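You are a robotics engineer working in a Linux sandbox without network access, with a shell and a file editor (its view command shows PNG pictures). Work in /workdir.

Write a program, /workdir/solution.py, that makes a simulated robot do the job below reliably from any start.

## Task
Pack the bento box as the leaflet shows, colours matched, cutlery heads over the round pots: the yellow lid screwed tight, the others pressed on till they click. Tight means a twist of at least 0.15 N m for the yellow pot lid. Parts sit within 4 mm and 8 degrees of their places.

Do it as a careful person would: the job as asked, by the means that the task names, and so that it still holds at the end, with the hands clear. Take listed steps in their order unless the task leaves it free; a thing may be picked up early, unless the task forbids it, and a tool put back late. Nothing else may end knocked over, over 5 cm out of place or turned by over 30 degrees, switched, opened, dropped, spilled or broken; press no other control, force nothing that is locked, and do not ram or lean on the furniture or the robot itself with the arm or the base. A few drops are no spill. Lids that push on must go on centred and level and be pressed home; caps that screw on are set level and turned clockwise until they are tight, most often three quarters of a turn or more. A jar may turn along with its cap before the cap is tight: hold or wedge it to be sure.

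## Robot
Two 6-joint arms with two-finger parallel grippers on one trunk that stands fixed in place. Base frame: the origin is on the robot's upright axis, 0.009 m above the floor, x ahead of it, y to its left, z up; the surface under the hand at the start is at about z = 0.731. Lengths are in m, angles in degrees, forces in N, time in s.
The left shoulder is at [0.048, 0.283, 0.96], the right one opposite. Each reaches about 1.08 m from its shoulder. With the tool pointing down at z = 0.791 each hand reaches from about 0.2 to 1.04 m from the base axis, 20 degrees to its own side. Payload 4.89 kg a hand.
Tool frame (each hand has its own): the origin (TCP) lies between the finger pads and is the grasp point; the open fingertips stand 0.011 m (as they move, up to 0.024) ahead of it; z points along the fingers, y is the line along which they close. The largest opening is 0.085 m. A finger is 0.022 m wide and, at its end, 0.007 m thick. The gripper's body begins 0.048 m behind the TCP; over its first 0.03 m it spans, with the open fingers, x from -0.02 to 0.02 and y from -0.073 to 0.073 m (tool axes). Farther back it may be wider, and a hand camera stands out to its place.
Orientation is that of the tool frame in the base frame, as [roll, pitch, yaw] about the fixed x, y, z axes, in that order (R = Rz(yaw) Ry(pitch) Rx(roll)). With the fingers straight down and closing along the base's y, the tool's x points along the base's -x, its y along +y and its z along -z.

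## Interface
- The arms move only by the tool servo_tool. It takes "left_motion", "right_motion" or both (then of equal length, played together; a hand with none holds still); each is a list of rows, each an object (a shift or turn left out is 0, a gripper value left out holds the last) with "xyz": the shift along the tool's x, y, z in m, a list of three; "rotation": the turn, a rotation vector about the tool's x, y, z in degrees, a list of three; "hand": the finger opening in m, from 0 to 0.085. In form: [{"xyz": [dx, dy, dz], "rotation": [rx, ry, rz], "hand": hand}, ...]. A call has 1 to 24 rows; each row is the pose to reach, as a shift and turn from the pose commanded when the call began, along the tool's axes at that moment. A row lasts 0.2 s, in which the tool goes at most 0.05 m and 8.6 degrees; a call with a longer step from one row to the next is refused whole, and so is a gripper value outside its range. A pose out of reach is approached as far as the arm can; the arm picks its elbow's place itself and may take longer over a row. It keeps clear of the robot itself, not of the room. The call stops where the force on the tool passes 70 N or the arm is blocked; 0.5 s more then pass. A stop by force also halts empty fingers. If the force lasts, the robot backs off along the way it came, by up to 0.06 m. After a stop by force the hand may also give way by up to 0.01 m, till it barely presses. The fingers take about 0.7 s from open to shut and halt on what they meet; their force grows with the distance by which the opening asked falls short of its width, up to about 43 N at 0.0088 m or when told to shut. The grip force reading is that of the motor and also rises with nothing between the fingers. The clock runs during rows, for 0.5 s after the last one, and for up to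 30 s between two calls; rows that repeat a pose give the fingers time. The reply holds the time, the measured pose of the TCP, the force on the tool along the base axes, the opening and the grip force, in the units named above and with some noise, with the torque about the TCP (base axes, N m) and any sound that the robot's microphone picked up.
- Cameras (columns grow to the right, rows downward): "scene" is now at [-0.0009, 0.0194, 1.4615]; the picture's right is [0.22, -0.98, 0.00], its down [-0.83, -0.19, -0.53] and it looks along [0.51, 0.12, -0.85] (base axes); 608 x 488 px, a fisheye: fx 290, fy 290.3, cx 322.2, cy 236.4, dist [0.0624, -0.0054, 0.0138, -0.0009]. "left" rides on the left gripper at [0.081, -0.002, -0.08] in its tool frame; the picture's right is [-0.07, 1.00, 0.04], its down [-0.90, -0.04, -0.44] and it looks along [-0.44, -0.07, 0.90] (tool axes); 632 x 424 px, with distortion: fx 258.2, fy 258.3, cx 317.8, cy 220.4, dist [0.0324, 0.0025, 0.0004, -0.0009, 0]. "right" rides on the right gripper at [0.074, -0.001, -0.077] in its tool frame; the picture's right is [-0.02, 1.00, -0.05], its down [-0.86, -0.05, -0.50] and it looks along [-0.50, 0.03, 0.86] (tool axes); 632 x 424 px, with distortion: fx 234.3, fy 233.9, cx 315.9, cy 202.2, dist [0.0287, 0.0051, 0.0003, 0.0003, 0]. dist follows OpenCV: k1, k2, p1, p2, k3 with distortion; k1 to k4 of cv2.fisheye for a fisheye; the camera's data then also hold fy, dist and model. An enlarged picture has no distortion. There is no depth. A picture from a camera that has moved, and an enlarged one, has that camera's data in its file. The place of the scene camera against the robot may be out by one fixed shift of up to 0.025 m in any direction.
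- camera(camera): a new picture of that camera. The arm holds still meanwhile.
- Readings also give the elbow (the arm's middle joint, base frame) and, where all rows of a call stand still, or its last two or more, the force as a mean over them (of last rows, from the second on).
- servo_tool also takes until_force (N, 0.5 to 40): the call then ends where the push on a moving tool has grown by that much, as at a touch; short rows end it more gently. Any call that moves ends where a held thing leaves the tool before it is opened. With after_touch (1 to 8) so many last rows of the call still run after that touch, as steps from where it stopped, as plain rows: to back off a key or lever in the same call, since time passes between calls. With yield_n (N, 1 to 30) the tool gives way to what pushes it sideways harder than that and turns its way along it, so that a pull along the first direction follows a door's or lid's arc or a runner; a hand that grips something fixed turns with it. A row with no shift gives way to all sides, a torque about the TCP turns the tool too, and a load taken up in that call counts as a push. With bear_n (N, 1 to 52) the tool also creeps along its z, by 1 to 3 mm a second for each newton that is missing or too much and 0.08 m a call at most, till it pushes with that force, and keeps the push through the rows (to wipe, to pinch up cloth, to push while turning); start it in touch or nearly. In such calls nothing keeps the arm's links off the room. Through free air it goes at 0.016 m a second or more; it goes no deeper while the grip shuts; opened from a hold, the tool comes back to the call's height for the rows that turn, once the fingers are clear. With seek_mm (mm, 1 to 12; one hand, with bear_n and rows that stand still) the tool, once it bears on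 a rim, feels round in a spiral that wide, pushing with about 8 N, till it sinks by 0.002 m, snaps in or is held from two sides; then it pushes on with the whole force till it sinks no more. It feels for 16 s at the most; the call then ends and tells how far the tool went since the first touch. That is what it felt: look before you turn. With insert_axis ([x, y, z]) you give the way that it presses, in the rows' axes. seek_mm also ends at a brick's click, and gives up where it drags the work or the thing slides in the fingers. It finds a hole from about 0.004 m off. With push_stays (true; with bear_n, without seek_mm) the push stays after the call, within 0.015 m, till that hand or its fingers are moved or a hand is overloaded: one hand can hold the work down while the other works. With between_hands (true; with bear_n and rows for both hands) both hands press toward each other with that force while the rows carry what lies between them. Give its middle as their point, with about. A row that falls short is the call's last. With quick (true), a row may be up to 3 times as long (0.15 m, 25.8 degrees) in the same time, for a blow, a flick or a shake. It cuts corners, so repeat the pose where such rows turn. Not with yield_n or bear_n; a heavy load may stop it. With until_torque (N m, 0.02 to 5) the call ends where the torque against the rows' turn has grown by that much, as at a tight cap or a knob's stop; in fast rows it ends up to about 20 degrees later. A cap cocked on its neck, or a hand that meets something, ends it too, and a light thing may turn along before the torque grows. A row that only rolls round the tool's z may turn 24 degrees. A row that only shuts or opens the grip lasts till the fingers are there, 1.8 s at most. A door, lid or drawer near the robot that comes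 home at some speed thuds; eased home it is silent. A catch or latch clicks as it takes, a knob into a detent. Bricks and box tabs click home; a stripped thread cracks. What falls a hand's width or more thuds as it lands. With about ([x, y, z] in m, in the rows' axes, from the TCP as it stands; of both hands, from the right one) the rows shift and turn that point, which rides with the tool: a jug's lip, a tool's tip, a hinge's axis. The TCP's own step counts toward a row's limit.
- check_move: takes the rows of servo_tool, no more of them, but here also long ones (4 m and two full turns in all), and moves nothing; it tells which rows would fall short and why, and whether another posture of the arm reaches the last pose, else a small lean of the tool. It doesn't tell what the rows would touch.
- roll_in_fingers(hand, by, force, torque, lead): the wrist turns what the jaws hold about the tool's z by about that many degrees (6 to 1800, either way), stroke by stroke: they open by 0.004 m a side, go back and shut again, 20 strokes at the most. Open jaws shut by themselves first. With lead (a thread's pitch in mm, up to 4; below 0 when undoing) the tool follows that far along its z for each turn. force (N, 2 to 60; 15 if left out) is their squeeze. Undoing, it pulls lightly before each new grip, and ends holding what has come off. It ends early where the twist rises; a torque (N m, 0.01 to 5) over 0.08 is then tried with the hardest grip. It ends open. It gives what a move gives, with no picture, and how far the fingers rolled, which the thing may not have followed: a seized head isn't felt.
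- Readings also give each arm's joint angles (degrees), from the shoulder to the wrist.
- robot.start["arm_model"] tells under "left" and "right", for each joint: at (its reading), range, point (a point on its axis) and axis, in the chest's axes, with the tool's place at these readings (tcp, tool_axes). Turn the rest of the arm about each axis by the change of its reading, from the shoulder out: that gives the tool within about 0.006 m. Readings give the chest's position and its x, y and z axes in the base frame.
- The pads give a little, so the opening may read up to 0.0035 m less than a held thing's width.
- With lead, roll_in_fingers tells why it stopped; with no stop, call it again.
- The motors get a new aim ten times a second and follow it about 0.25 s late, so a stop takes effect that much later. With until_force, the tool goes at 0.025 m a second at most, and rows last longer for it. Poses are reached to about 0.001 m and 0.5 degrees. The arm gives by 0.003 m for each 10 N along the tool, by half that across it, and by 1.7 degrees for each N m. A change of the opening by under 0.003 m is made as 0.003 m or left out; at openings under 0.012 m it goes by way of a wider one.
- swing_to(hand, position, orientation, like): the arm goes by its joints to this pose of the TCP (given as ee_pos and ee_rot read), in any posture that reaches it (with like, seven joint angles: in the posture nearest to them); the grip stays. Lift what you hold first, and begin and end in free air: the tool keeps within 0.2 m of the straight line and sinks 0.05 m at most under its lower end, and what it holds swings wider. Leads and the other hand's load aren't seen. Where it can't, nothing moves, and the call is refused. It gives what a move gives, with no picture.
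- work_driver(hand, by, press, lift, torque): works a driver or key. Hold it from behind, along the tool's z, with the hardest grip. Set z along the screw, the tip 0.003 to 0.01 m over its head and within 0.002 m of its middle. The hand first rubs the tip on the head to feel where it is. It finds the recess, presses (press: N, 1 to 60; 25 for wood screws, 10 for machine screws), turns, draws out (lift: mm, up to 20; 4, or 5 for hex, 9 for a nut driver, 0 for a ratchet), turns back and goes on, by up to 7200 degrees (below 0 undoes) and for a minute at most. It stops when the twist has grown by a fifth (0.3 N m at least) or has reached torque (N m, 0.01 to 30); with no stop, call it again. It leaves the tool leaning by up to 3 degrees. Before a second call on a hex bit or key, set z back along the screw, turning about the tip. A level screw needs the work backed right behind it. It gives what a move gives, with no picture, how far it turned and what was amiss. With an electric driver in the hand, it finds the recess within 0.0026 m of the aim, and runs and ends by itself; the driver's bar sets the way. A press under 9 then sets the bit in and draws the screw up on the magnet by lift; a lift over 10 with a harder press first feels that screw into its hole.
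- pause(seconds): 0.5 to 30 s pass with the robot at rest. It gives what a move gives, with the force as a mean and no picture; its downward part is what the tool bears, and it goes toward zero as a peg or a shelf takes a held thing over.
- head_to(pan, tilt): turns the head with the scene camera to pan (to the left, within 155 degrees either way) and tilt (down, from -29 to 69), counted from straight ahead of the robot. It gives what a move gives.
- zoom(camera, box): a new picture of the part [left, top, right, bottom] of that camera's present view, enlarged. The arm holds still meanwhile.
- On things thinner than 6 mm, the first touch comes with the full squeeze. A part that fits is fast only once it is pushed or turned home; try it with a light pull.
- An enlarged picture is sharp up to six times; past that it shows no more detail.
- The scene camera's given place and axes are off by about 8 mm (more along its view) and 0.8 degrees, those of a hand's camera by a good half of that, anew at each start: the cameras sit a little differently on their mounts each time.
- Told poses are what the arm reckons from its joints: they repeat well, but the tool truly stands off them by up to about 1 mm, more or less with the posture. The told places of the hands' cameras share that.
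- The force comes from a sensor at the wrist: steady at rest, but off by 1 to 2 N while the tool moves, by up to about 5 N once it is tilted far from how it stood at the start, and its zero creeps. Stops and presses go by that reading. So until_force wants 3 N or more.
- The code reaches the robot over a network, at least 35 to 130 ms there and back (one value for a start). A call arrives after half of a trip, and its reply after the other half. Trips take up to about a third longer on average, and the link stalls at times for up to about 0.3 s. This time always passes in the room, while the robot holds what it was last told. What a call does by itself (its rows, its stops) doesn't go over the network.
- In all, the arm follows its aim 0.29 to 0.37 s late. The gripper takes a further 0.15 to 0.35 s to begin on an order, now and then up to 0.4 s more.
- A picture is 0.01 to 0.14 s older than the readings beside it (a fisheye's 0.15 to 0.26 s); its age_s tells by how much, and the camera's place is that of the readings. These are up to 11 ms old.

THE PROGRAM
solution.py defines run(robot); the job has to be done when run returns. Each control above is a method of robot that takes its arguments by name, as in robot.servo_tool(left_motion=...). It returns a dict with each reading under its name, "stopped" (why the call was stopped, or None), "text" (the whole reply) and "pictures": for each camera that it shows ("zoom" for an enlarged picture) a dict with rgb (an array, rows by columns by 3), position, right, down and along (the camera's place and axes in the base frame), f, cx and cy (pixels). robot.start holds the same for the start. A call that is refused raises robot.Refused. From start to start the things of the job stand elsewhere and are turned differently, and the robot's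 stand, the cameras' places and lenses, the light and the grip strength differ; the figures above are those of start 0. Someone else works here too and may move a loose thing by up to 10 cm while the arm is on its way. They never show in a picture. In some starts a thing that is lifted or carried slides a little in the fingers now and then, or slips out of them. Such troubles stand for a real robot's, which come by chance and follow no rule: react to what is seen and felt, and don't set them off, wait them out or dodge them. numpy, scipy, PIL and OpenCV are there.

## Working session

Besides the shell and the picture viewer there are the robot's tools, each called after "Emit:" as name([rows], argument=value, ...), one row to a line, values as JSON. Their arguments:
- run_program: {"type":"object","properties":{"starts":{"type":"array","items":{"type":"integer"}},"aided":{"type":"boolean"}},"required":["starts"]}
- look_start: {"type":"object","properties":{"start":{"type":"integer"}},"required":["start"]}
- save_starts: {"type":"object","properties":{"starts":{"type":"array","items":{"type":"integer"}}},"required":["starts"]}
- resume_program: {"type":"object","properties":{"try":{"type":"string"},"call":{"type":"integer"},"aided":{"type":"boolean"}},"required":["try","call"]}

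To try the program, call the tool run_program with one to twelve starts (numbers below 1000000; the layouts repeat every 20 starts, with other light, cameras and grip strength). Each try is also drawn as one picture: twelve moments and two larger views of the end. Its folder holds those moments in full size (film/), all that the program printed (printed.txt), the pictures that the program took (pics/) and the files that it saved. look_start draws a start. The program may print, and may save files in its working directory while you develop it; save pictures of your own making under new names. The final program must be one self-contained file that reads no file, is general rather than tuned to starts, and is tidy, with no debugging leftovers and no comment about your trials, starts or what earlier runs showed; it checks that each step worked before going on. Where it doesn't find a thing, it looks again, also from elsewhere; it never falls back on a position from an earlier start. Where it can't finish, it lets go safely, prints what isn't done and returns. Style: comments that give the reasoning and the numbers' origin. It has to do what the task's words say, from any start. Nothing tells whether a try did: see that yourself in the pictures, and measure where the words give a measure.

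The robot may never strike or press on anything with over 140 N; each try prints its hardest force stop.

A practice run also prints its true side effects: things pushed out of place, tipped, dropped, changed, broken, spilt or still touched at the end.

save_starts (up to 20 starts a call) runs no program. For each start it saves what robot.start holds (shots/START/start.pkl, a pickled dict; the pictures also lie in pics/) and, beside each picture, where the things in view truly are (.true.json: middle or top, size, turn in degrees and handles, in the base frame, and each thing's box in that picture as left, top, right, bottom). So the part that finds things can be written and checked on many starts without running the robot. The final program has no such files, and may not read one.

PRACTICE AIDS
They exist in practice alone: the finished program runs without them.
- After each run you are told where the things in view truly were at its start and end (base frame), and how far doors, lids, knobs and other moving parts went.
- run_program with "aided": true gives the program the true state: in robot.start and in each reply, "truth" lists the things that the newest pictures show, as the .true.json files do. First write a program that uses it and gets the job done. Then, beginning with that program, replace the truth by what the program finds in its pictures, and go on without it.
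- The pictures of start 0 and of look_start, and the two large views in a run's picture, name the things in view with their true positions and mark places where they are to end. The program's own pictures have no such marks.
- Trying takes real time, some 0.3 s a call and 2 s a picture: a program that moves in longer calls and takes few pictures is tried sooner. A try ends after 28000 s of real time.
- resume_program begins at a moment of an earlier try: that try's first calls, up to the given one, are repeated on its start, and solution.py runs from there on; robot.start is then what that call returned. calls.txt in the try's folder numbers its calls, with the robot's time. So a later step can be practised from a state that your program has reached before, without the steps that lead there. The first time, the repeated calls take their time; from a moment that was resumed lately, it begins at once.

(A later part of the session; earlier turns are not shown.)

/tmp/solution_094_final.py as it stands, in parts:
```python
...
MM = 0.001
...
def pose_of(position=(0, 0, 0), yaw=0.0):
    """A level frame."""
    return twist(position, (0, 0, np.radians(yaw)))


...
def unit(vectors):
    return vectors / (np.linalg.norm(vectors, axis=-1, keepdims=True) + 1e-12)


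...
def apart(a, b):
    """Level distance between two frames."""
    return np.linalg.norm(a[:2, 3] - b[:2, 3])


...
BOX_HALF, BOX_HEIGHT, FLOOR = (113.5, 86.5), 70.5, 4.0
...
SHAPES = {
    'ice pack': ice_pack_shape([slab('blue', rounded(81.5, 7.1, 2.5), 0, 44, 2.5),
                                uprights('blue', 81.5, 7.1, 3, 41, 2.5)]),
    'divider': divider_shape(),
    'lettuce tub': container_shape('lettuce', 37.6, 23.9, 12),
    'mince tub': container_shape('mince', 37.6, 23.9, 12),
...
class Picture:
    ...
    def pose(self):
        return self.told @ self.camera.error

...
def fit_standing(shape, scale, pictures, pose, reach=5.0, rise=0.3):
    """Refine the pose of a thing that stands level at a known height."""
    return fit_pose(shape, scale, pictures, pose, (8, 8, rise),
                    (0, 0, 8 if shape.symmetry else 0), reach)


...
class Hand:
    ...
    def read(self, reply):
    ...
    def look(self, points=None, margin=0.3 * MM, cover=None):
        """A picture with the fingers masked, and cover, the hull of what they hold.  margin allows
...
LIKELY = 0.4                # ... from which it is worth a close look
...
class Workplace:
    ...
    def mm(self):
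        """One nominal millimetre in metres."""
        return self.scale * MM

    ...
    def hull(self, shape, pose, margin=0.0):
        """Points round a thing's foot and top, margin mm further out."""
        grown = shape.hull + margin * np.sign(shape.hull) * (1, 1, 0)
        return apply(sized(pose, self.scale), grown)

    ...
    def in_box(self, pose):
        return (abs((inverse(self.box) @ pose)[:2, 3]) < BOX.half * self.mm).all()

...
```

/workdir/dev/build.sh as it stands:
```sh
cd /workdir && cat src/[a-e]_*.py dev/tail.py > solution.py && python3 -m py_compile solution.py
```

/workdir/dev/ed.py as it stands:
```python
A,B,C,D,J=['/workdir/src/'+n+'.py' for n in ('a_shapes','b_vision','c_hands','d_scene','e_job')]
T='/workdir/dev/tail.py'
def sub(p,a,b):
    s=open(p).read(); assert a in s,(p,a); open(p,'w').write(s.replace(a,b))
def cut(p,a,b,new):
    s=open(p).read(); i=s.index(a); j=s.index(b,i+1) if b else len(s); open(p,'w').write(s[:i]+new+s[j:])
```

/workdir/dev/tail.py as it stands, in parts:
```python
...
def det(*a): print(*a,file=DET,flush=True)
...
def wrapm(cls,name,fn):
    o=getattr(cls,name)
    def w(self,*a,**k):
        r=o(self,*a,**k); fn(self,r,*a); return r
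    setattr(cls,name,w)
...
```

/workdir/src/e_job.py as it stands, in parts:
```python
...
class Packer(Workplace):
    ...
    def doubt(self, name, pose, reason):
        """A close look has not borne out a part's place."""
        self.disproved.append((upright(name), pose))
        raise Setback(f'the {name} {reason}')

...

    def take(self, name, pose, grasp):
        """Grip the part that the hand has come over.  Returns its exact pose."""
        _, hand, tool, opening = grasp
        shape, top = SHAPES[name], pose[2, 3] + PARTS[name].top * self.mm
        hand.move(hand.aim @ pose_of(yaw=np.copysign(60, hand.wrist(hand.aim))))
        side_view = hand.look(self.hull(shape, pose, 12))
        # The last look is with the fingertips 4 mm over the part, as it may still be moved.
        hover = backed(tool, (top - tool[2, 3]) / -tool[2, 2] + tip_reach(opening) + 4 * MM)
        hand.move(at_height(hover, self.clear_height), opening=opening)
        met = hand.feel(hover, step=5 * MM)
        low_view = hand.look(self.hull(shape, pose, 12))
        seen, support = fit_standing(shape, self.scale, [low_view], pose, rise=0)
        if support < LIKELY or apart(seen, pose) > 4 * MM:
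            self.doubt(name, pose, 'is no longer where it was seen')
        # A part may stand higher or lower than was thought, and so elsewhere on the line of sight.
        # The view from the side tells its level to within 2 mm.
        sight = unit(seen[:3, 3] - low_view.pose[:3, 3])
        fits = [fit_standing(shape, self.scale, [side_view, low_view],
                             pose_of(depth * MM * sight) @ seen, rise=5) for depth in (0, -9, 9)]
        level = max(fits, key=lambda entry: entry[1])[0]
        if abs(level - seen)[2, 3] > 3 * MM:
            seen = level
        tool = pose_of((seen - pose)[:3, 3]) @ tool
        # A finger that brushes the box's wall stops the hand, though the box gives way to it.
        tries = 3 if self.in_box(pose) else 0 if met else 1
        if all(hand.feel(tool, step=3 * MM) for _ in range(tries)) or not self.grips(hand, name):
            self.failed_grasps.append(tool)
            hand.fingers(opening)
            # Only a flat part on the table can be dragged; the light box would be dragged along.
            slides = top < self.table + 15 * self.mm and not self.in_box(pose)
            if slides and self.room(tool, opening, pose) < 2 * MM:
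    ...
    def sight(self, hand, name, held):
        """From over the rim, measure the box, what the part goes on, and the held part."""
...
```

```bash
cd /workdir; cp -r src /tmp/src_094; python3 - <<'E'
exec(open('/workdir/dev/ed.py').read())
cut(J,"        low_view = hand.look(self.hull(shape, pose, 12))\n","        tool = pose_of((seen - pose)[:3, 3]) @ tool",
"        seen = self.pin_down(name, pose, side_view, hand.look(self.hull(shape, pose, 12)))\n")
sub(J,'''    def take(self, name, pose, grasp):
''','''    def behind_wall(self, name, pose, eye):
        """The share of a part that the box's wall hides from the eye.  Such lines of sight pass
        the rim's level on the other side of the wall."""
        sights = self.hull(SHAPES[name], pose) - eye
        crossings = eye + sights * (self.table + BOX_HEIGHT * self.mm - eye[2]) / sights[:, 2:]
        return np.mean([self.in_box(pose_of(point)) != self.in_box(pose) for point in crossings])

    def pin_down(self, name, pose, side_view, low_view):
        """The exact pose of the part under the hand, if it is still there."""
        shape, eye = SHAPES[name], low_view.pose[:3, 3]
        seen, support = fit_standing(shape, self.scale, [low_view], pose, rise=0)
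        # A part may stand higher or lower than was thought, and so elsewhere on the line of sight.
        # The view from the side tells its level to within 2 mm.
        fits = [fit_standing(shape, self.scale, [side_view, low_view],
                             pose_of(depth * MM * unit(seen[:3, 3] - eye)) @ seen, rise=5)
                for depth in (0, -9, 9)]
        level = max(fits, key=lambda entry: entry[1])[0]
        support = max(support, fit_standing(shape, self.scale, [low_view], level, rise=0)[1])
        if support >= LIKELY and apart(seen, pose) <= 4 * MM:
            return level if abs(level - seen)[2, 3] > 3 * MM else seen
        if self.behind_wall(name, pose, eye) < 0.4:     # or else the low view proves nothing
            self.doubt(name, pose, 'is no longer where it was seen')
        return pose

    def take(self, name, pose, grasp):
''')
E
sed -n 318,378p src/e_job.py; awk 'length>100' src/*.py; cat dev/tail.py; grep -n "zoom\|^41[0-9]\|^42[0-5]" runs/094_start301/calls.txt | awk -F: '$1>405 && $1<430' | cut -c1-150
```

```text
        hand.lift_off()
        self.loose.append((name, shift @ pose))

    def behind_wall(self, name, pose, eye):
        """The share of a part that the box's wall hides from the eye.  Such lines of sight pass
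        the rim's level on the other side of the wall."""
        sights = self.hull(SHAPES[name], pose) - eye
        crossings = eye + sights * (self.table + BOX_HEIGHT * self.mm - eye[2]) / sights[:, 2:]
        return np.mean([self.in_box(pose_of(point)) != self.in_box(pose) for point in crossings])

    def pin_down(self, name, pose, side_view, low_view):
        """The exact pose of the part under the hand, if it is still there."""
        shape, eye = SHAPES[name], low_view.pose[:3, 3]
        seen, support = fit_standing(shape, self.scale, [low_view], pose, rise=0)
        # A part may stand higher or lower than was thought, and so elsewhere on the line of sight.
        # The view from the side tells its level to within 2 mm.
        fits = [fit_standing(shape, self.scale, [side_view, low_view],
                             pose_of(depth * MM * unit(seen[:3, 3] - eye)) @ seen, rise=5)
                for depth in (0, -9, 9)]
        level = max(fits, key=lambda entry: entry[1])[0]
        support = max(support, fit_standing(shape, self.scale, [low_view], level, rise=0)[1])
        if support >= LIKELY and apart(seen, pose) <= 4 * MM:
            return level if abs(level - seen)[2, 3] > 3 * MM else seen
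        if self.behind_wall(name, pose, eye) < 0.4:     # or else the low view proves nothing
            self.doubt(name, pose, 'is no longer where it was seen')
        return pose

    def take(self, name, pose, grasp):
        """Grip the part that the hand has come over.  Returns its exact pose."""
        _, hand, tool, opening = grasp
        shape, top = SHAPES[name], pose[2, 3] + PARTS[name].top * self.mm
        hand.move(hand.aim @ pose_of(yaw=np.copysign(60, hand.wrist(hand.aim))))
        side_view = hand.look(self.hull(shape, pose, 12))
        # The last look is with the fingertips 4 mm over the part, as it may still be moved.
        hover = backed(tool, (top - tool[2, 3]) / -tool[2, 2] + tip_reach(opening) + 4 * MM)
        hand.move(at_height(hover, self.clear_height), opening=opening)
        met = hand.feel(hover, step=5 * MM)
        seen = self.pin_down(name, pose, side_view, hand.look(self.hull(shape, pose, 12)))
        tool = pose_of((seen - pose)[:3, 3]) @ tool
        # A finger that brushes the box's wall stops the hand, though the box gives way to it.
        tries = 3 if self.in_box(pose) else 0 if met else 1
        if all(hand.feel(tool, step=3 * MM) for _ in range(tries)) or not self.grips(hand, name):
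            self.failed_grasps.append(tool)
            hand.fingers(opening)
            # Only a flat part on the table can be dragged; the light box would be dragged along.
            slides = top < self.table + 15 * self.mm and not self.in_box(pose)
            if slides and self.room(tool, opening, pose) < 2 * MM:
                self.drag_clear(hand, name, pose)
            raise Setback(f'the fingers did not get round the {name}')
        self.forget(pose)
        if name == 'divider':
            self.racks.append(at_height(seen, self.table))
        if not shape.symmetry:
            seen[:3, :3] = (tool @ DOWNWARD)[:3, :3]
        if 'fallen' in name:        # its top is the side toward the camera
            seen = seen @ pose_of(yaw=180 * (seen[:3, 0] @ tool[:3, 0] < 0)) @ self.stance(shape)
        return seen

    def lift(self, hand, name, pose):
        above = raised(hand.aim, self.carry_height(name) - self.underside(name, pose))
        hand.rise(0.02, step=0.006)


# ------------------------------------------------------------------ development wrapper
import pickle, time, os, traceback, json
CFG={}
DET=open('detail.txt','w')
def det(*a): print(*a,file=DET,flush=True)
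def f1(v,n=1): return '['+' '.join('%.*f'%(n,x) for x in np.ravel(v))+']'
class Spy:
    def __init__(s,robot): s.r=robot; s.n=0; s.start=robot.start; s.Refused=robot.Refused; s.truth=None
    def __getattr__(s,name):
        if name.startswith('__'): raise AttributeError(name)
        def call(**kw):
            rep=getattr(s.r,name)(**kw); s.n+=1
            if rep.get('truth'): s.truth=rep['truth']
            if name=='swing_to': det(s.n,'swing',kw['hand'],f1(kw['position'],3),'like',f1(kw['like'],0),'got',f1(rep[kw['hand']+'_joint angles'],0),rep['stopped'])
            if name=='servo_tool':
                side='left' if 'left_motion' in kw else 'right'; rows=kw[side+'_motion']
                import inspect as I
                who='<'.join(f.function for f in I.stack(0)[2:8] if f.function not in ('follow','play','send','pack_one','pack','run','w','<module>','_run_code','_run_module_as_main'))
                extra=[l for l in rep['text'].split('\n') if not l.startswith(('clock','left_','right_','chest','head pan','left joints','right joints'))]
                det(s.n,side[0],who,len(rows),{k:v for k,v in kw.items() if 'motion' not in k} or '','p',f1(np.array(rep[side+'_ee_pos'])*1000),f1(rep[side+'_ee_rot']),'F',f1(rep[side+'_wrist_force']),'T',f1(rep[side+'_wrist_torque'],2),'w %.1f/%.0f'%(rep[side+'_gripper_width']*1000,rep[side+'_finger_force']),' | '.join(l[:18] if 'as much as was asked' in l else l[:CFG.get('txt',200)] for l in extra))
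            return rep
        return call
SPY=None; PICS=[]
_pi=Picture.__init__
def pi(self,data,camera):
    _pi(self,data,camera); self.n=SPY.n; self.data=data; self.fits=[]; self.truth=SPY.truth; PICS.append(self)
    flush(6)
Picture.__init__=pi
def flush(keep):
    os.makedirs('dbg',exist_ok=True)
    while len(PICS)>keep:
        p=PICS.pop(0)
        im=p.data['rgb'].copy(); im[p.clear==0]=im[p.clear==0]*0.7+30
        best={}
        for name,shape,scale,pose,sup in p.fits:
            if sup>=best.get(name,(0,0,0,0.3))[3]: best[name]=(shape,scale,pose,sup)
        for k,(name,(shape,scale,pose,sup)) in enumerate(best.items()):
            T=inverse(p.pose)@sized(pose,scale); pts,ac,c=shape.outline(inverse(T)[:3,3])
            for u,v in p.pixels(apply(T,pts[c])):
                if abs(u)<5000 and abs(v)<5000: cv2.circle(im,(int(u*16),int(v*16)),18,(255,0,255),-1,cv2.LINE_AA,4)
            cv2.putText(im,'%s %.2f'%(name,sup),(3,30+14*k),0,0.45,(255,255,0),1)
        cv2.imwrite('dbg/%03d.jpg'%p.n,im[...,::-1])
        pickle.dump(dict(data=p.data,clear=np.packbits(p.clear),camera=p.camera.name,err=p.camera.error,truth=p.truth,fits=[(n,sc,po,su) for n,sh,sc,po,su in p.fits]),open('dbg/%03d.pkl'%p.n,'wb'))
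_fp=fit_pose
def fit_pose(shape,scale,pictures,pose,shift,turn,*a,**k):
    r=_fp(shape,scale,pictures,pose,shift,turn,*a,**k)
    name=next((n for n,s in list(SHAPES.items())+[('box',BOX),('ribs',RIBS)] if s.patches is shape.patches),getattr(shape,'name','other'))
    for p in pictures: p.fits.append((name,shape,scale,r[0],r[1]))
    import sys
    f=sys._getframe(1); who=f.f_code.co_name
    if who=='fit_standing': who=f.f_back.f_code.co_name
    if who=='fit': who='search' if f.f_back.f_code.co_name=='search' or f.f_back.f_back.f_code.co_name=='search' else 'held'
    if who not in('search','fit_askew'):
        d=inverse(pose)@r[0]
        det('   ',pictures[0].n,'fit',who,name,'%.2f'%r[1],'d',f1(d[:3,3]*1000),f1(turn_between(pose,r[0])),'at',f1(r[0][:3,3]*1000),'%.1f'%yaw_of(r[0]))
    return r
_se=search
def search(shape,scale,picture,*a,**k):
    r=_se(shape,scale,picture,*a,**k)
    if picture.camera.name!='scene' and shape is not DOTS and r and r[0][0]>0.3:
        det('   ',picture.n,'search',next((n for n,s in SHAPES.items() if s is shape),'other'),f1([q for q,_ in r],2),f1(r[0][1][:3,3]*1000),'%.1f'%yaw_of(r[0][1]))
    return r
_fa=fit_askew
def fit_askew(shape,scale,picture,pose):
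    r=_fa(shape,scale,picture,pose)
    if r[0]>0.55: det('   ',picture.n,'askew',next(n for n,s in SHAPES.items() if s is shape),'%.2f'%r[0],f1(r[1][:3,3]*1000),'tilt %.0f'%tilt_of(r[1]))
    return r
def wrapm(cls,name,fn):
    o=getattr(cls,name)
    def w(self,*a,**k):
        r=o(self,*a,**k); fn(self,r,*a); return r
    setattr(cls,name,w)
def state(w):
    os.makedirs('state',exist_ok=True)
    d={k:v for k,v in w.__dict__.items() if k not in('robot','hands','head')}
    pickle.dump(dict(d=d,start=SPY.start,err=[c.error for c in (w.head,w.hands[0].camera,w.hands[1].camera)]),open('state/%d.pkl'%SPY.n,'wb'))
wrapm(Packer,'approach',lambda w,r:det('== approach',r[0],f1(r[1][:3,3]*1000),'%.1f'%yaw_of(r[1]),'merit %.1f'%(r[2][0]*1000),'room %.1f'%(1000*w.room(r[2][2],r[2][3],r[1]))))
wrapm(Packer,'lower',lambda w,r,hand,goal,*a:det('== lower',hand.holding,r,'off',f1(1000*apply(inverse(goal),hand.position)),f1(turn_between(goal,hand.pose))))
wrapm(Packer,'free_place',lambda w,r,*a:det('== free',f1(r[:3,3]*1000),'%.0f'%yaw_of(r)))
wrapm(Packer,'lean_on',lambda w,r,hand,name,yaw:det('== lean',name,'%.1f'%(1000*r)))
TN={'spoon':'travel spoon','fork':'travel fork','green lid':'green tub lid','brown lid':'brown tub lid','red lid':'red pot lid','yellow lid':'yellow pot lid','box lid':'bento lid'}
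def truly(name,near):
    c=[t for t in SPY.truth or [] if t['name']==TN.get(name,name)]
    return min(c,key=lambda t:np.linalg.norm(np.array(t['centre'])-near)) if c else None
def sh(w,r,hand,name,held):
    mid=(0,0,{'box lid':18.1}.get(name,SHAPES[name].height/2)*w.mm)
    a,b=apply(held,mid),apply(r,mid); t=truly(name,hand.position)
    det('== held',name,'seen',f1(1000*(b-a)),'tilt %.1f'%tilt_of(hand.pose@r),*(('true',f1(1000*(apply(inverse(hand.pose),t['centre'])-a)),t['tilt']) if t else ()))
wrapm(Packer,'sight_held',sh)
_print=print
def print(*a,**k):
    _print(*a,**k)
    if 'file' not in k: _print('!!!!',SPY.n,*a,file=DET,flush=True)
def done(w,r): state(w); det('==== state',SPY.n,'left',w.to_do[:1],'cpu %.0f'%time.process_time())
wrapm(Packer,'pack_one',done); wrapm(Packer,'set_up',done)
def run(robot):
    global SPY
    SPY=Spy(robot)
    resumed=robot.start.get('clock',1)>0
    if resumed:
        CFG.update(json.load(open('/workdir/dev/cfg.json'))); S=pickle.load(open(CFG['state'],'rb')); SPY.start=S['start']; n0=int(os.path.basename(CFG['state'])[:-4])
    w=Packer(SPY)
    try:
        if resumed:
            w.__dict__.update(S['d'])
            if w.spread is None:
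                S0=pickle.load(open(min(__import__('glob').glob(os.path.dirname(CFG['state'])+'/*.pkl'),key=lambda f:int(os.path.basename(f)[:-4])),'rb'))['d']
                w.spread=ConvexHull(np.vstack([w.hull(SHAPES[n],p)[:,:2] for n,p in S0['loose'] if n!='divider']+[w.hull(BOX,S0['box'])[:,:2]]))
            for c,e in zip((w.head,w.hands[0].camera,w.hands[1].camera),S['err']): c.error=e
            SPY.n=n0; rep=SPY.pause(seconds=0.5)
            for h in w.hands: h.read(rep)
        else:
            w.set_up()
            det('leaflet',f1(w.leaflet[:2,3]*1000),yaw_of(w.leaflet),w.leaflet_half)
            det('scale %.4f table %.4f'%(w.scale,w.table),'; '.join('%s %s %d'%(n,f1(p[:2,3]*1000,0),yaw_of(p)) for n,p in w.loose))
        if resumed and CFG.get('exec'): exec(open(CFG['exec']).read(),dict(globals(),w=w))
        elif not os.path.exists('/workdir/dev/setup_only'): w.pack()
        for h in w.hands: w.park(h)
    except Setback as e:
        print('gave up:',e)
        for h in w.hands: h.look()
    except Exception:
        det(traceback.format_exc()); print(traceback.format_exc()[-120:])
    finally:
        flush(0); print('left:',w.to_do,'calls',SPY.n,'cpu %.0f'%time.process_time())
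406:406 752.9 s zoom
407:407 753.0 s zoom
409:409 787.2 s zoom
410:410 789.2 s servo_tool
411:411 789.3 s zoom
412:412 792.2 s servo_tool
413:413 792.3 s zoom
414:414 795.1 s servo_tool
415:415 799.1 s servo_tool
416:416 799.2 s zoom
417:417 800.6 s servo_tool
418:418 802.1 s servo_tool
419:419 803.8 s servo_tool
420:420 805.9 s servo_tool
421:421 809.6 s servo_tool
422:422 809.7 s zoom
423:423 811.5 s servo_tool
424:424 811.6 s zoom
425:425 811.7 s zoom
```

```bash
cd /workdir; python3 - <<'E'
exec(open('/workdir/dev/ed.py').read())
sub(J,"eye) < 0.4:     # or else the low view proves nothing","eye) < 1 / 3:       # or else the low view proves nothing")
sub(T,"wrapm(Packer,'lean_on'","wrapm(Packer,'behind_wall',lambda w,r,*a:det('== behind wall %.2f'%r))\nwrapm(Packer,'lean_on'")
E
awk 'length>100' src/*.py; sh dev/build.sh
```

```text
(no output)
```

Emit:
run_program(starts=[301,304,281,321])

```text
start 301: the program ran to its end; ended at 1034 s after 561 calls; force stops 0; side effects: none; picture: runs/095_start301/film.png
truly, at the start (base frame, m): bento box middle [0.474, 0.026, 0.778], turned 180.0 degrees; ice pack middle [0.309, -0.051, 0.764], turned 1.0 degrees; divider middle [0.425, -0.519, 0.769], turned -48.0 degrees; divider middle [0.398, -0.544, 0.769], turned -48.0 degrees; lettuce tub middle [0.529, -0.24, 0.761], turned 106.0 degrees; mince tub middle [0.33, -0.218, 0.761], turned -40.0 degrees; salsa pot middle [0.618, -0.139, 0.761], turned -33.0 degrees; dressing pot middle [0.389, -0.396, 0.761], turned 44.0 degrees; travel fork middle [0.354, 0.366, 0.746], turned -102.0 degrees; travel spoon middle [0.342, 0.156, 0.746], turned 72.0 degrees; cutlery rest middle [0.481, 0.337, 0.749], turned -97.0 degrees; green tub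 lid middle [0.648, -0.463, 0.747], turned -33.0 degrees; brown tub lid middle [0.558, -0.367, 0.747], turned -79.0 degrees; red pot lid middle [0.456, -0.109, 0.747], turned 178.0 degrees; yellow pot lid middle [0.417, -0.309, 0.747], turned -177.0 degrees; bento lid middle [0.631, 0.279, 0.76], turned -100.0 degrees
truly, at the end (base frame, m): bento box middle [0.477, 0.027, 0.778], turned 180.0 degrees; ice pack middle [0.478, 0.026, 0.768], turned 180.0 degrees; lettuce tub middle [0.537, -0.017, 0.765], turned 180.0 degrees; mince tub middle [0.537, 0.07, 0.765], turned 0.0 degrees; salsa pot middle [0.419, -0.016, 0.765], turned 58.0 degrees; travel fork middle [0.479, 0.013, 0.803], turned -180.0 degrees; travel spoon middle [0.477, 0.041, 0.803], turned 180.0 degrees; cutlery rest middle [0.478, 0.027, 0.797], turned 180.0 degrees; green tub lid middle [0.537, -0.017, 0.782], turned 0.0 degrees; brown tub lid middle [0.537, 0.07, 0.782], turned 0.0 degrees; red pot lid middle [0.419, -0.016, 0.782], turned -17.0 degrees; yellow pot lid middle [0.418, 0.071, 0.782], turned 73.0 degrees; bento lid middle [0.477, 0.027, 0.825], turned 180.0 degrees; divider rack middle [0.411, -0.532, 0.751], turned 132.0 degrees
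left: [] calls 561 cpu 69

start 304: the program ran to its end; ended at 1114 s after 623 calls; force stops 0; side effects: none; picture: runs/095_start304/film.png
truly, at the start (base frame, m): bento box middle [0.589, 0.079, 0.783], turned 105.0 degrees; ice pack middle [0.451, 0.013, 0.768], turned 21.0 degrees; divider middle [0.74, -0.12, 0.774], turned 88.0 degrees; divider middle [0.777, -0.121, 0.774], turned 88.0 degrees; lettuce tub middle [0.615, -0.111, 0.765], turned 60.0 degrees; mince tub middle [0.542, -0.211, 0.765], turned -15.0 degrees; salsa pot middle [0.768, 0.03, 0.765], turned 77.0 degrees; dressing pot middle [0.556, -0.428, 0.765], turned 49.0 degrees; travel fork middle [0.386, 0.455, 0.751], turned -84.0 degrees; travel spoon middle [0.399, 0.23, 0.751], turned 101.0 degrees; cutlery rest middle [0.529, 0.363, 0.753], turned -99.0 degrees; green tub lid middle [0.746, -0.262, 0.752], turned -85.0 degrees; brown tub lid middle [0.646, -0.238, 0.752], turned 178.0 degrees; red pot lid middle [0.527, -0.342, 0.752], turned 41.0 degrees; yellow pot lid middle [0.467, -0.116, 0.752], turned 91.0 degrees; bento lid middle [0.717, 0.413, 0.764], turned -1.0 degrees
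truly, at the end (base frame, m): bento box middle [0.592, 0.079, 0.783], turned 105.0 degrees; ice pack middle [0.593, 0.079, 0.773], turned 105.0 degrees; divider middle [0.607, 0.021, 0.773], turned -76.0 degrees; divider middle [0.578, 0.135, 0.773], turned -74.0 degrees; lettuce tub middle [0.565, 0.01, 0.77], turned -75.0 degrees; mince tub middle [0.649, 0.032, 0.77], turned -75.0 degrees; salsa pot middle [0.535, 0.125, 0.77], turned 91.0 degrees; travel fork middle [0.578, 0.075, 0.807], turned 105.0 degrees; travel spoon middle [0.605, 0.083, 0.807], turned 105.0 degrees; cutlery rest middle [0.591, 0.079, 0.802], turned 105.0 degrees; green tub lid middle [0.565, 0.01, 0.786], turned -75.0 degrees; brown tub lid middle [0.649, 0.032, 0.786], turned 104.0 degrees; yellow pot lid middle [0.619, 0.148, 0.786], turned -148.0 degrees; bento lid middle [0.592, 0.079, 0.83], turned -75.0 degrees
the dressing pot is no longer where it was seen; trying again
the red lid does not go in; trying again
left: [] calls 623 cpu 93

start 281: the program ran to its end; ended at 1066 s after 560 calls; force stops 0; side effects: none; picture: runs/095_start281/film.png
truly, at the start (base frame, m): bento box middle [0.474, 0.026, 0.778], turned 180.0 degrees; ice pack middle [0.309, -0.051, 0.764], turned 1.0 degrees; divider middle [0.425, -0.519, 0.769], turned -48.0 degrees; divider middle [0.398, -0.544, 0.769], turned -48.0 degrees; lettuce tub middle [0.529, -0.24, 0.761], turned 106.0 degrees; mince tub middle [0.33, -0.218, 0.761], turned -40.0 degrees; salsa pot middle [0.618, -0.139, 0.761], turned -33.0 degrees; dressing pot middle [0.389, -0.396, 0.761], turned 44.0 degrees; travel fork middle [0.354, 0.366, 0.746], turned -102.0 degrees; travel spoon middle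 [0.342, 0.156, 0.746], turned 72.0 degrees; cutlery rest middle [0.481, 0.337, 0.749], turned -97.0 degrees; green tub lid middle [0.648, -0.463, 0.747], turned -33.0 degrees; brown tub lid middle [0.558, -0.367, 0.747], turned -79.0 degrees; red pot lid middle [0.456, -0.109, 0.747], turned 178.0 degrees; yellow pot lid middle [0.417, -0.309, 0.747], turned -177.0 degrees; bento lid middle [0.631, 0.279, 0.76], turned -100.0 degrees
truly, at the end (base frame, m): bento box middle [0.476, 0.027, 0.778], turned 180.0 degrees; lettuce tub middle [0.536, -0.017, 0.765], turned 180.0 degrees; salsa pot middle [0.416, -0.016, 0.765], turned 57.0 degrees; cutlery rest middle [0.477, 0.026, 0.797], turned 180.0 degrees; red pot lid middle [0.416, -0.016, 0.782], turned -17.0 degrees; bento lid middle [0.476, 0.027, 0.825], turned 180.0 degrees; divider rack middle [0.411, -0.532, 0.751], turned 132.0 degrees
left: [] calls 560 cpu 66

start 321: the program ran to its end; ended at 1108 s after 604 calls; force stops 0; side effects: none; picture: runs/095_start321/film.png
truly, at the start (base frame, m): bento box middle [0.474, 0.026, 0.778], turned 180.0 degrees; ice pack middle [0.309, -0.051, 0.764], turned 1.0 degrees; divider middle [0.425, -0.519, 0.769], turned -48.0 degrees; divider middle [0.398, -0.544, 0.769], turned -48.0 degrees; lettuce tub middle [0.529, -0.24, 0.761], turned 106.0 degrees; mince tub middle [0.33, -0.218, 0.761], turned -40.0 degrees; salsa pot middle [0.618, -0.139, 0.761], turned -33.0 degrees; dressing pot middle [0.389, -0.396, 0.761], turned 44.0 degrees; travel fork middle [0.354, 0.366, 0.746], turned -102.0 degrees; travel spoon middle [0.342, 0.156, 0.746], turned 72.0 degrees; cutlery rest middle [0.481, 0.337, 0.749], turned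 -97.0 degrees; green tub lid middle [0.648, -0.463, 0.747], turned -33.0 degrees; brown tub lid middle [0.558, -0.367, 0.747], turned -79.0 degrees; red pot lid middle [0.456, -0.109, 0.747], turned 178.0 degrees; yellow pot lid middle [0.417, -0.309, 0.747], turned -177.0 degrees; bento lid middle [0.631, 0.279, 0.76], turned -100.0 degrees
truly, at the end (base frame, m): bento box middle [0.569, 0.014, 0.778], turned -177.0 degrees; lettuce tub middle [0.631, -0.027, 0.765], turned -177.0 degrees; salsa pot middle [0.511, -0.033, 0.765], turned -75.0 degrees; cutlery rest middle [0.571, 0.013, 0.797], turned -177.0 degrees; green tub lid middle [0.631, -0.027, 0.782], turned 3.0 degrees; brown tub lid middle [0.627, 0.06, 0.782], turned 3.0 degrees; red pot lid middle [0.511, -0.033, 0.782], turned 46.0 degrees; yellow pot lid middle [0.507, 0.055, 0.782], turned -101.0 degrees; bento lid middle [0.569, 0.014, 0.825], turned -177.0 degrees; divider rack middle [0.411, -0.532, 0.751], turned 132.0 degrees
the views of the box do not agree; looking again
left: [] calls 604 cpu 100
```

```bash
cd /workdir; grep -n "behind wall" runs/095_*/detail.txt; for d in runs/095_*; do echo $d clicks $(grep -ci "click" $d/detail.txt) tight $(grep -c "until_torque': 0.24.*" $d/detail.txt); done; awk '/== approach red lid/,/==== state/' runs/095_start301/detail.txt | cut -c1-210 | head -40
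```

```text
runs/095_start301/detail.txt:505:== behind wall 0.62
runs/095_start304/detail.txt:231:== behind wall 0.00
runs/095_start281 clicks 0 tight 1
runs/095_start301 clicks 0 tight 1
runs/095_start304 clicks 0 tight 1
runs/095_start321 clicks 0 tight 1
== approach red lid [455.9 -109.0 740.9] -0.0 merit 8.3 room 8.5
367 r move<take 10  p [456.1 -110.4 856.3] [179.9 -0.1 165.2] F [-0.1 -0.1 -0.2] T [0.01 -0.02 0.03] w 85.2/0 
369 r move<take 10  p [456.0 -108.7 857.2] [179.8 -0.1 104.8] F [-1.2 0.4 -0.1] T [-0.04 -0.17 0.00] w 65.2/0 
370 r feel<take 17 {'until_force': 4.0} p [455.4 -108.9 774.2] [179.9 -0.1 104.9] F [-0.6 0.2 0.2] T [-0.03 -0.08 0.00] w 65.2/0 
    371 fit pin_down red lid 0.36 d [0.0 0.5 0.0] [0.0 0.0 0.0] at [455.9 -108.5 740.9] -0.0
    368 fit pin_down red lid 0.66 d [0.3 -0.7 -0.6] [0.0 0.0 0.0] at [456.3 -109.2 740.4] -0.0
    368 fit pin_down red lid 0.66 d [1.8 -6.1 -7.7] [0.0 0.0 0.0] at [456.3 -109.2 740.4] -0.0
    368 fit pin_down red lid 0.66 d [-1.1 4.6 6.5] [0.0 0.0 0.0] at [456.3 -109.2 740.4] -0.0
    371 fit pin_down red lid 0.36 d [-0.2 0.1 0.0] [0.0 0.0 0.0] at [456.1 -109.1 740.4] -0.0
== behind wall 0.62
372 r feel<<genexpr><take 3 {'until_force': 4.0} p [455.3 -109.0 764.9] [179.9 -0.1 104.9] F [-1.4 0.3 0.0] T [-0.02 -0.22 0.02] w 65.2/0 
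373 r fingers<grips<take 2  p [455.2 -109.1 765.1] [179.9 -0.1 104.9] F [-1.3 0.7 0.9] T [-0.10 -0.17 0.01] w 53.2/31 
374 r move<rise<lift 5  p [455.3 -108.9 784.8] [179.9 -0.1 104.9] F [-0.9 0.1 -0.3] T [-0.01 -0.13 -0.02] w 53.2/30 
375 r move<lift<bring_in 7  p [455.3 -108.8 850.3] [-179.6 0.0 104.9] F [-1.0 -0.2 -0.2] T [0.04 -0.12 0.00] w 53.2/31 
376 r move<travel<find_box 24  p [475.2 20.1 849.9] [-180.0 -0.3 -97.2] F [-1.6 0.3 -0.3] T [-0.04 -0.25 -0.01] w 53.2/30 
377 r move<travel<find_box 3  p [475.7 26.2 849.7] [180.0 -0.2 -90.5] F [-1.5 -0.4 0.2] T [0.06 -0.22 0.00] w 53.2/31 
    378 fit find_box box 0.96 d [-0.4 1.6 0.2] [0.0 0.0 -0.0] at [476.5 25.3 741.1] 179.5
379 r move<sight<set_in 3  p [416.4 26.6 850.0] [179.8 0.0 -90.5] F [-1.0 0.5 0.4] T [-0.06 -0.13 0.00] w 53.2/31 
    378 fit remeasure salsa pot 0.96 d [0.4 0.4 0.0] [0.0 0.0 0.0] at [417.2 -18.0 745.0] -90.5
    381 fit held red lid 1.00 d [0.5 -0.1 -0.0] [-0.0 0.0 -0.0] at [416.5 27.1 825.8] 89.5
    381 fit held red lid 1.00 d [0.2 -0.1 0.3] [-0.0 0.0 0.0] at [416.4 26.8 826.1] 89.5
    381 fit held red lid 1.00 d [0.2 -0.1 5.3] [-0.0 0.0 -0.0] at [416.4 26.8 826.1] 89.5
    381 fit held red lid 1.00 d [0.2 -0.1 10.3] [-0.0 0.0 0.0] at [416.4 26.8 826.1] 89.5
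    381 fit held red lid 0.00 d [0.1 -0.1 2.9] [-0.0 -0.0 -0.0] at [416.4 26.7 813.7] 89.5
    381 fit held red lid 1.00 d [1.1 -0.1 3.3] [-0.0 0.9 -0.0] at [416.5 27.7 825.1] 89.5
    381 fit held red lid 0.97 d [-4.9 -0.1 3.2] [-0.0 0.9 -0.0] at [416.5 27.8 825.0] 89.5
    381 fit held red lid 0.14 d [-7.1 -0.4 3.6] [-0.0 0.1 -0.0] at [416.6 13.5 825.4] 89.5
== held red lid seen [-0.2 -0.1 -0.3] tilt 0.2
382 r move<set_in<bring_in 4  p [417.4 -17.8 850.3] [179.9 -0.1 -90.5] F [-0.9 0.1 0.0] T [-0.01 -0.13 0.01] w 53.2/31 
383 r feel<lower 10 {'until_force': 4.0} p [417.3 -18.5 811.2] [179.9 0.0 -90.5] F [-0.9 0.6 1.0] T [-0.08 -0.13 0.01] w 53.2/31 
384 r feel<set_down<lower 12 {'until_force': 4.0} p [417.3 -18.3 800.6] [179.9 -0.1 -90.5] F [-1.1 0.4 1.3] T [-0.04 -0.12 0.01] w 53.2/30 stopped in row 10 
== lower red lid True off [0.1 -0.3 -1.2] [-0.1 0.1 -0.0]
385 r fingers<let_go<bring_in 2  p [417.3 -18.3 800.6] [179.9 -0.1 -90.5] F [-0.7 0.2 0.0] T [-0.02 -0.09 0.01] w 56.8/0 
386 r move<withdraw<let_go 5  p [417.1 -18.5 815.5] [179.9 -0.1 -90.5] F [-0.5 0.0 -0.4] T [0.00 -0.07 0.00] w 56.8/0 
387 r move<rise<withdraw 4  p [417.2 -18.2 856.5] [179.9 -0.1 -90.5] F [-1.0 0.1 0.0] T [-0.01 -0.15 -0.02] w 56.8/0 
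388 r move<lean_on 2  p [417.7 -17.6 856.6] [179.9 -0.1 -90.5] F [-0.8 -0.1 0.2] T [0.03 -0.11 -0.01] w 56.8/0 
389 r fingers<lean_on<press_home 2  p [417.7 -17.7 856.6] [179.9 -0.1 -90.5] F [-1.0 -0.1 0.1] T [0.02 -0.14 -0.02] w 0.0/16 
390 r feel<lean_on 8 {'until_force': 4.0} p [417.3 -18.2 818.5] [179.9 -0.1 -90.5] F [-1.1 0.5 -0.3] T [-0.04 -0.16 0.01] w 0.0/16 
391 r feel<lean_on 8 {'until_force': 4.0} p [417.1 -18.3 811.6] [179.9 0.0 -90.5] F [-0.8 0.5 1.1] T [-0.06 -0.13 0.01] w 0.0/21 stopped in row 8 (
== lean red lid 1.0
```

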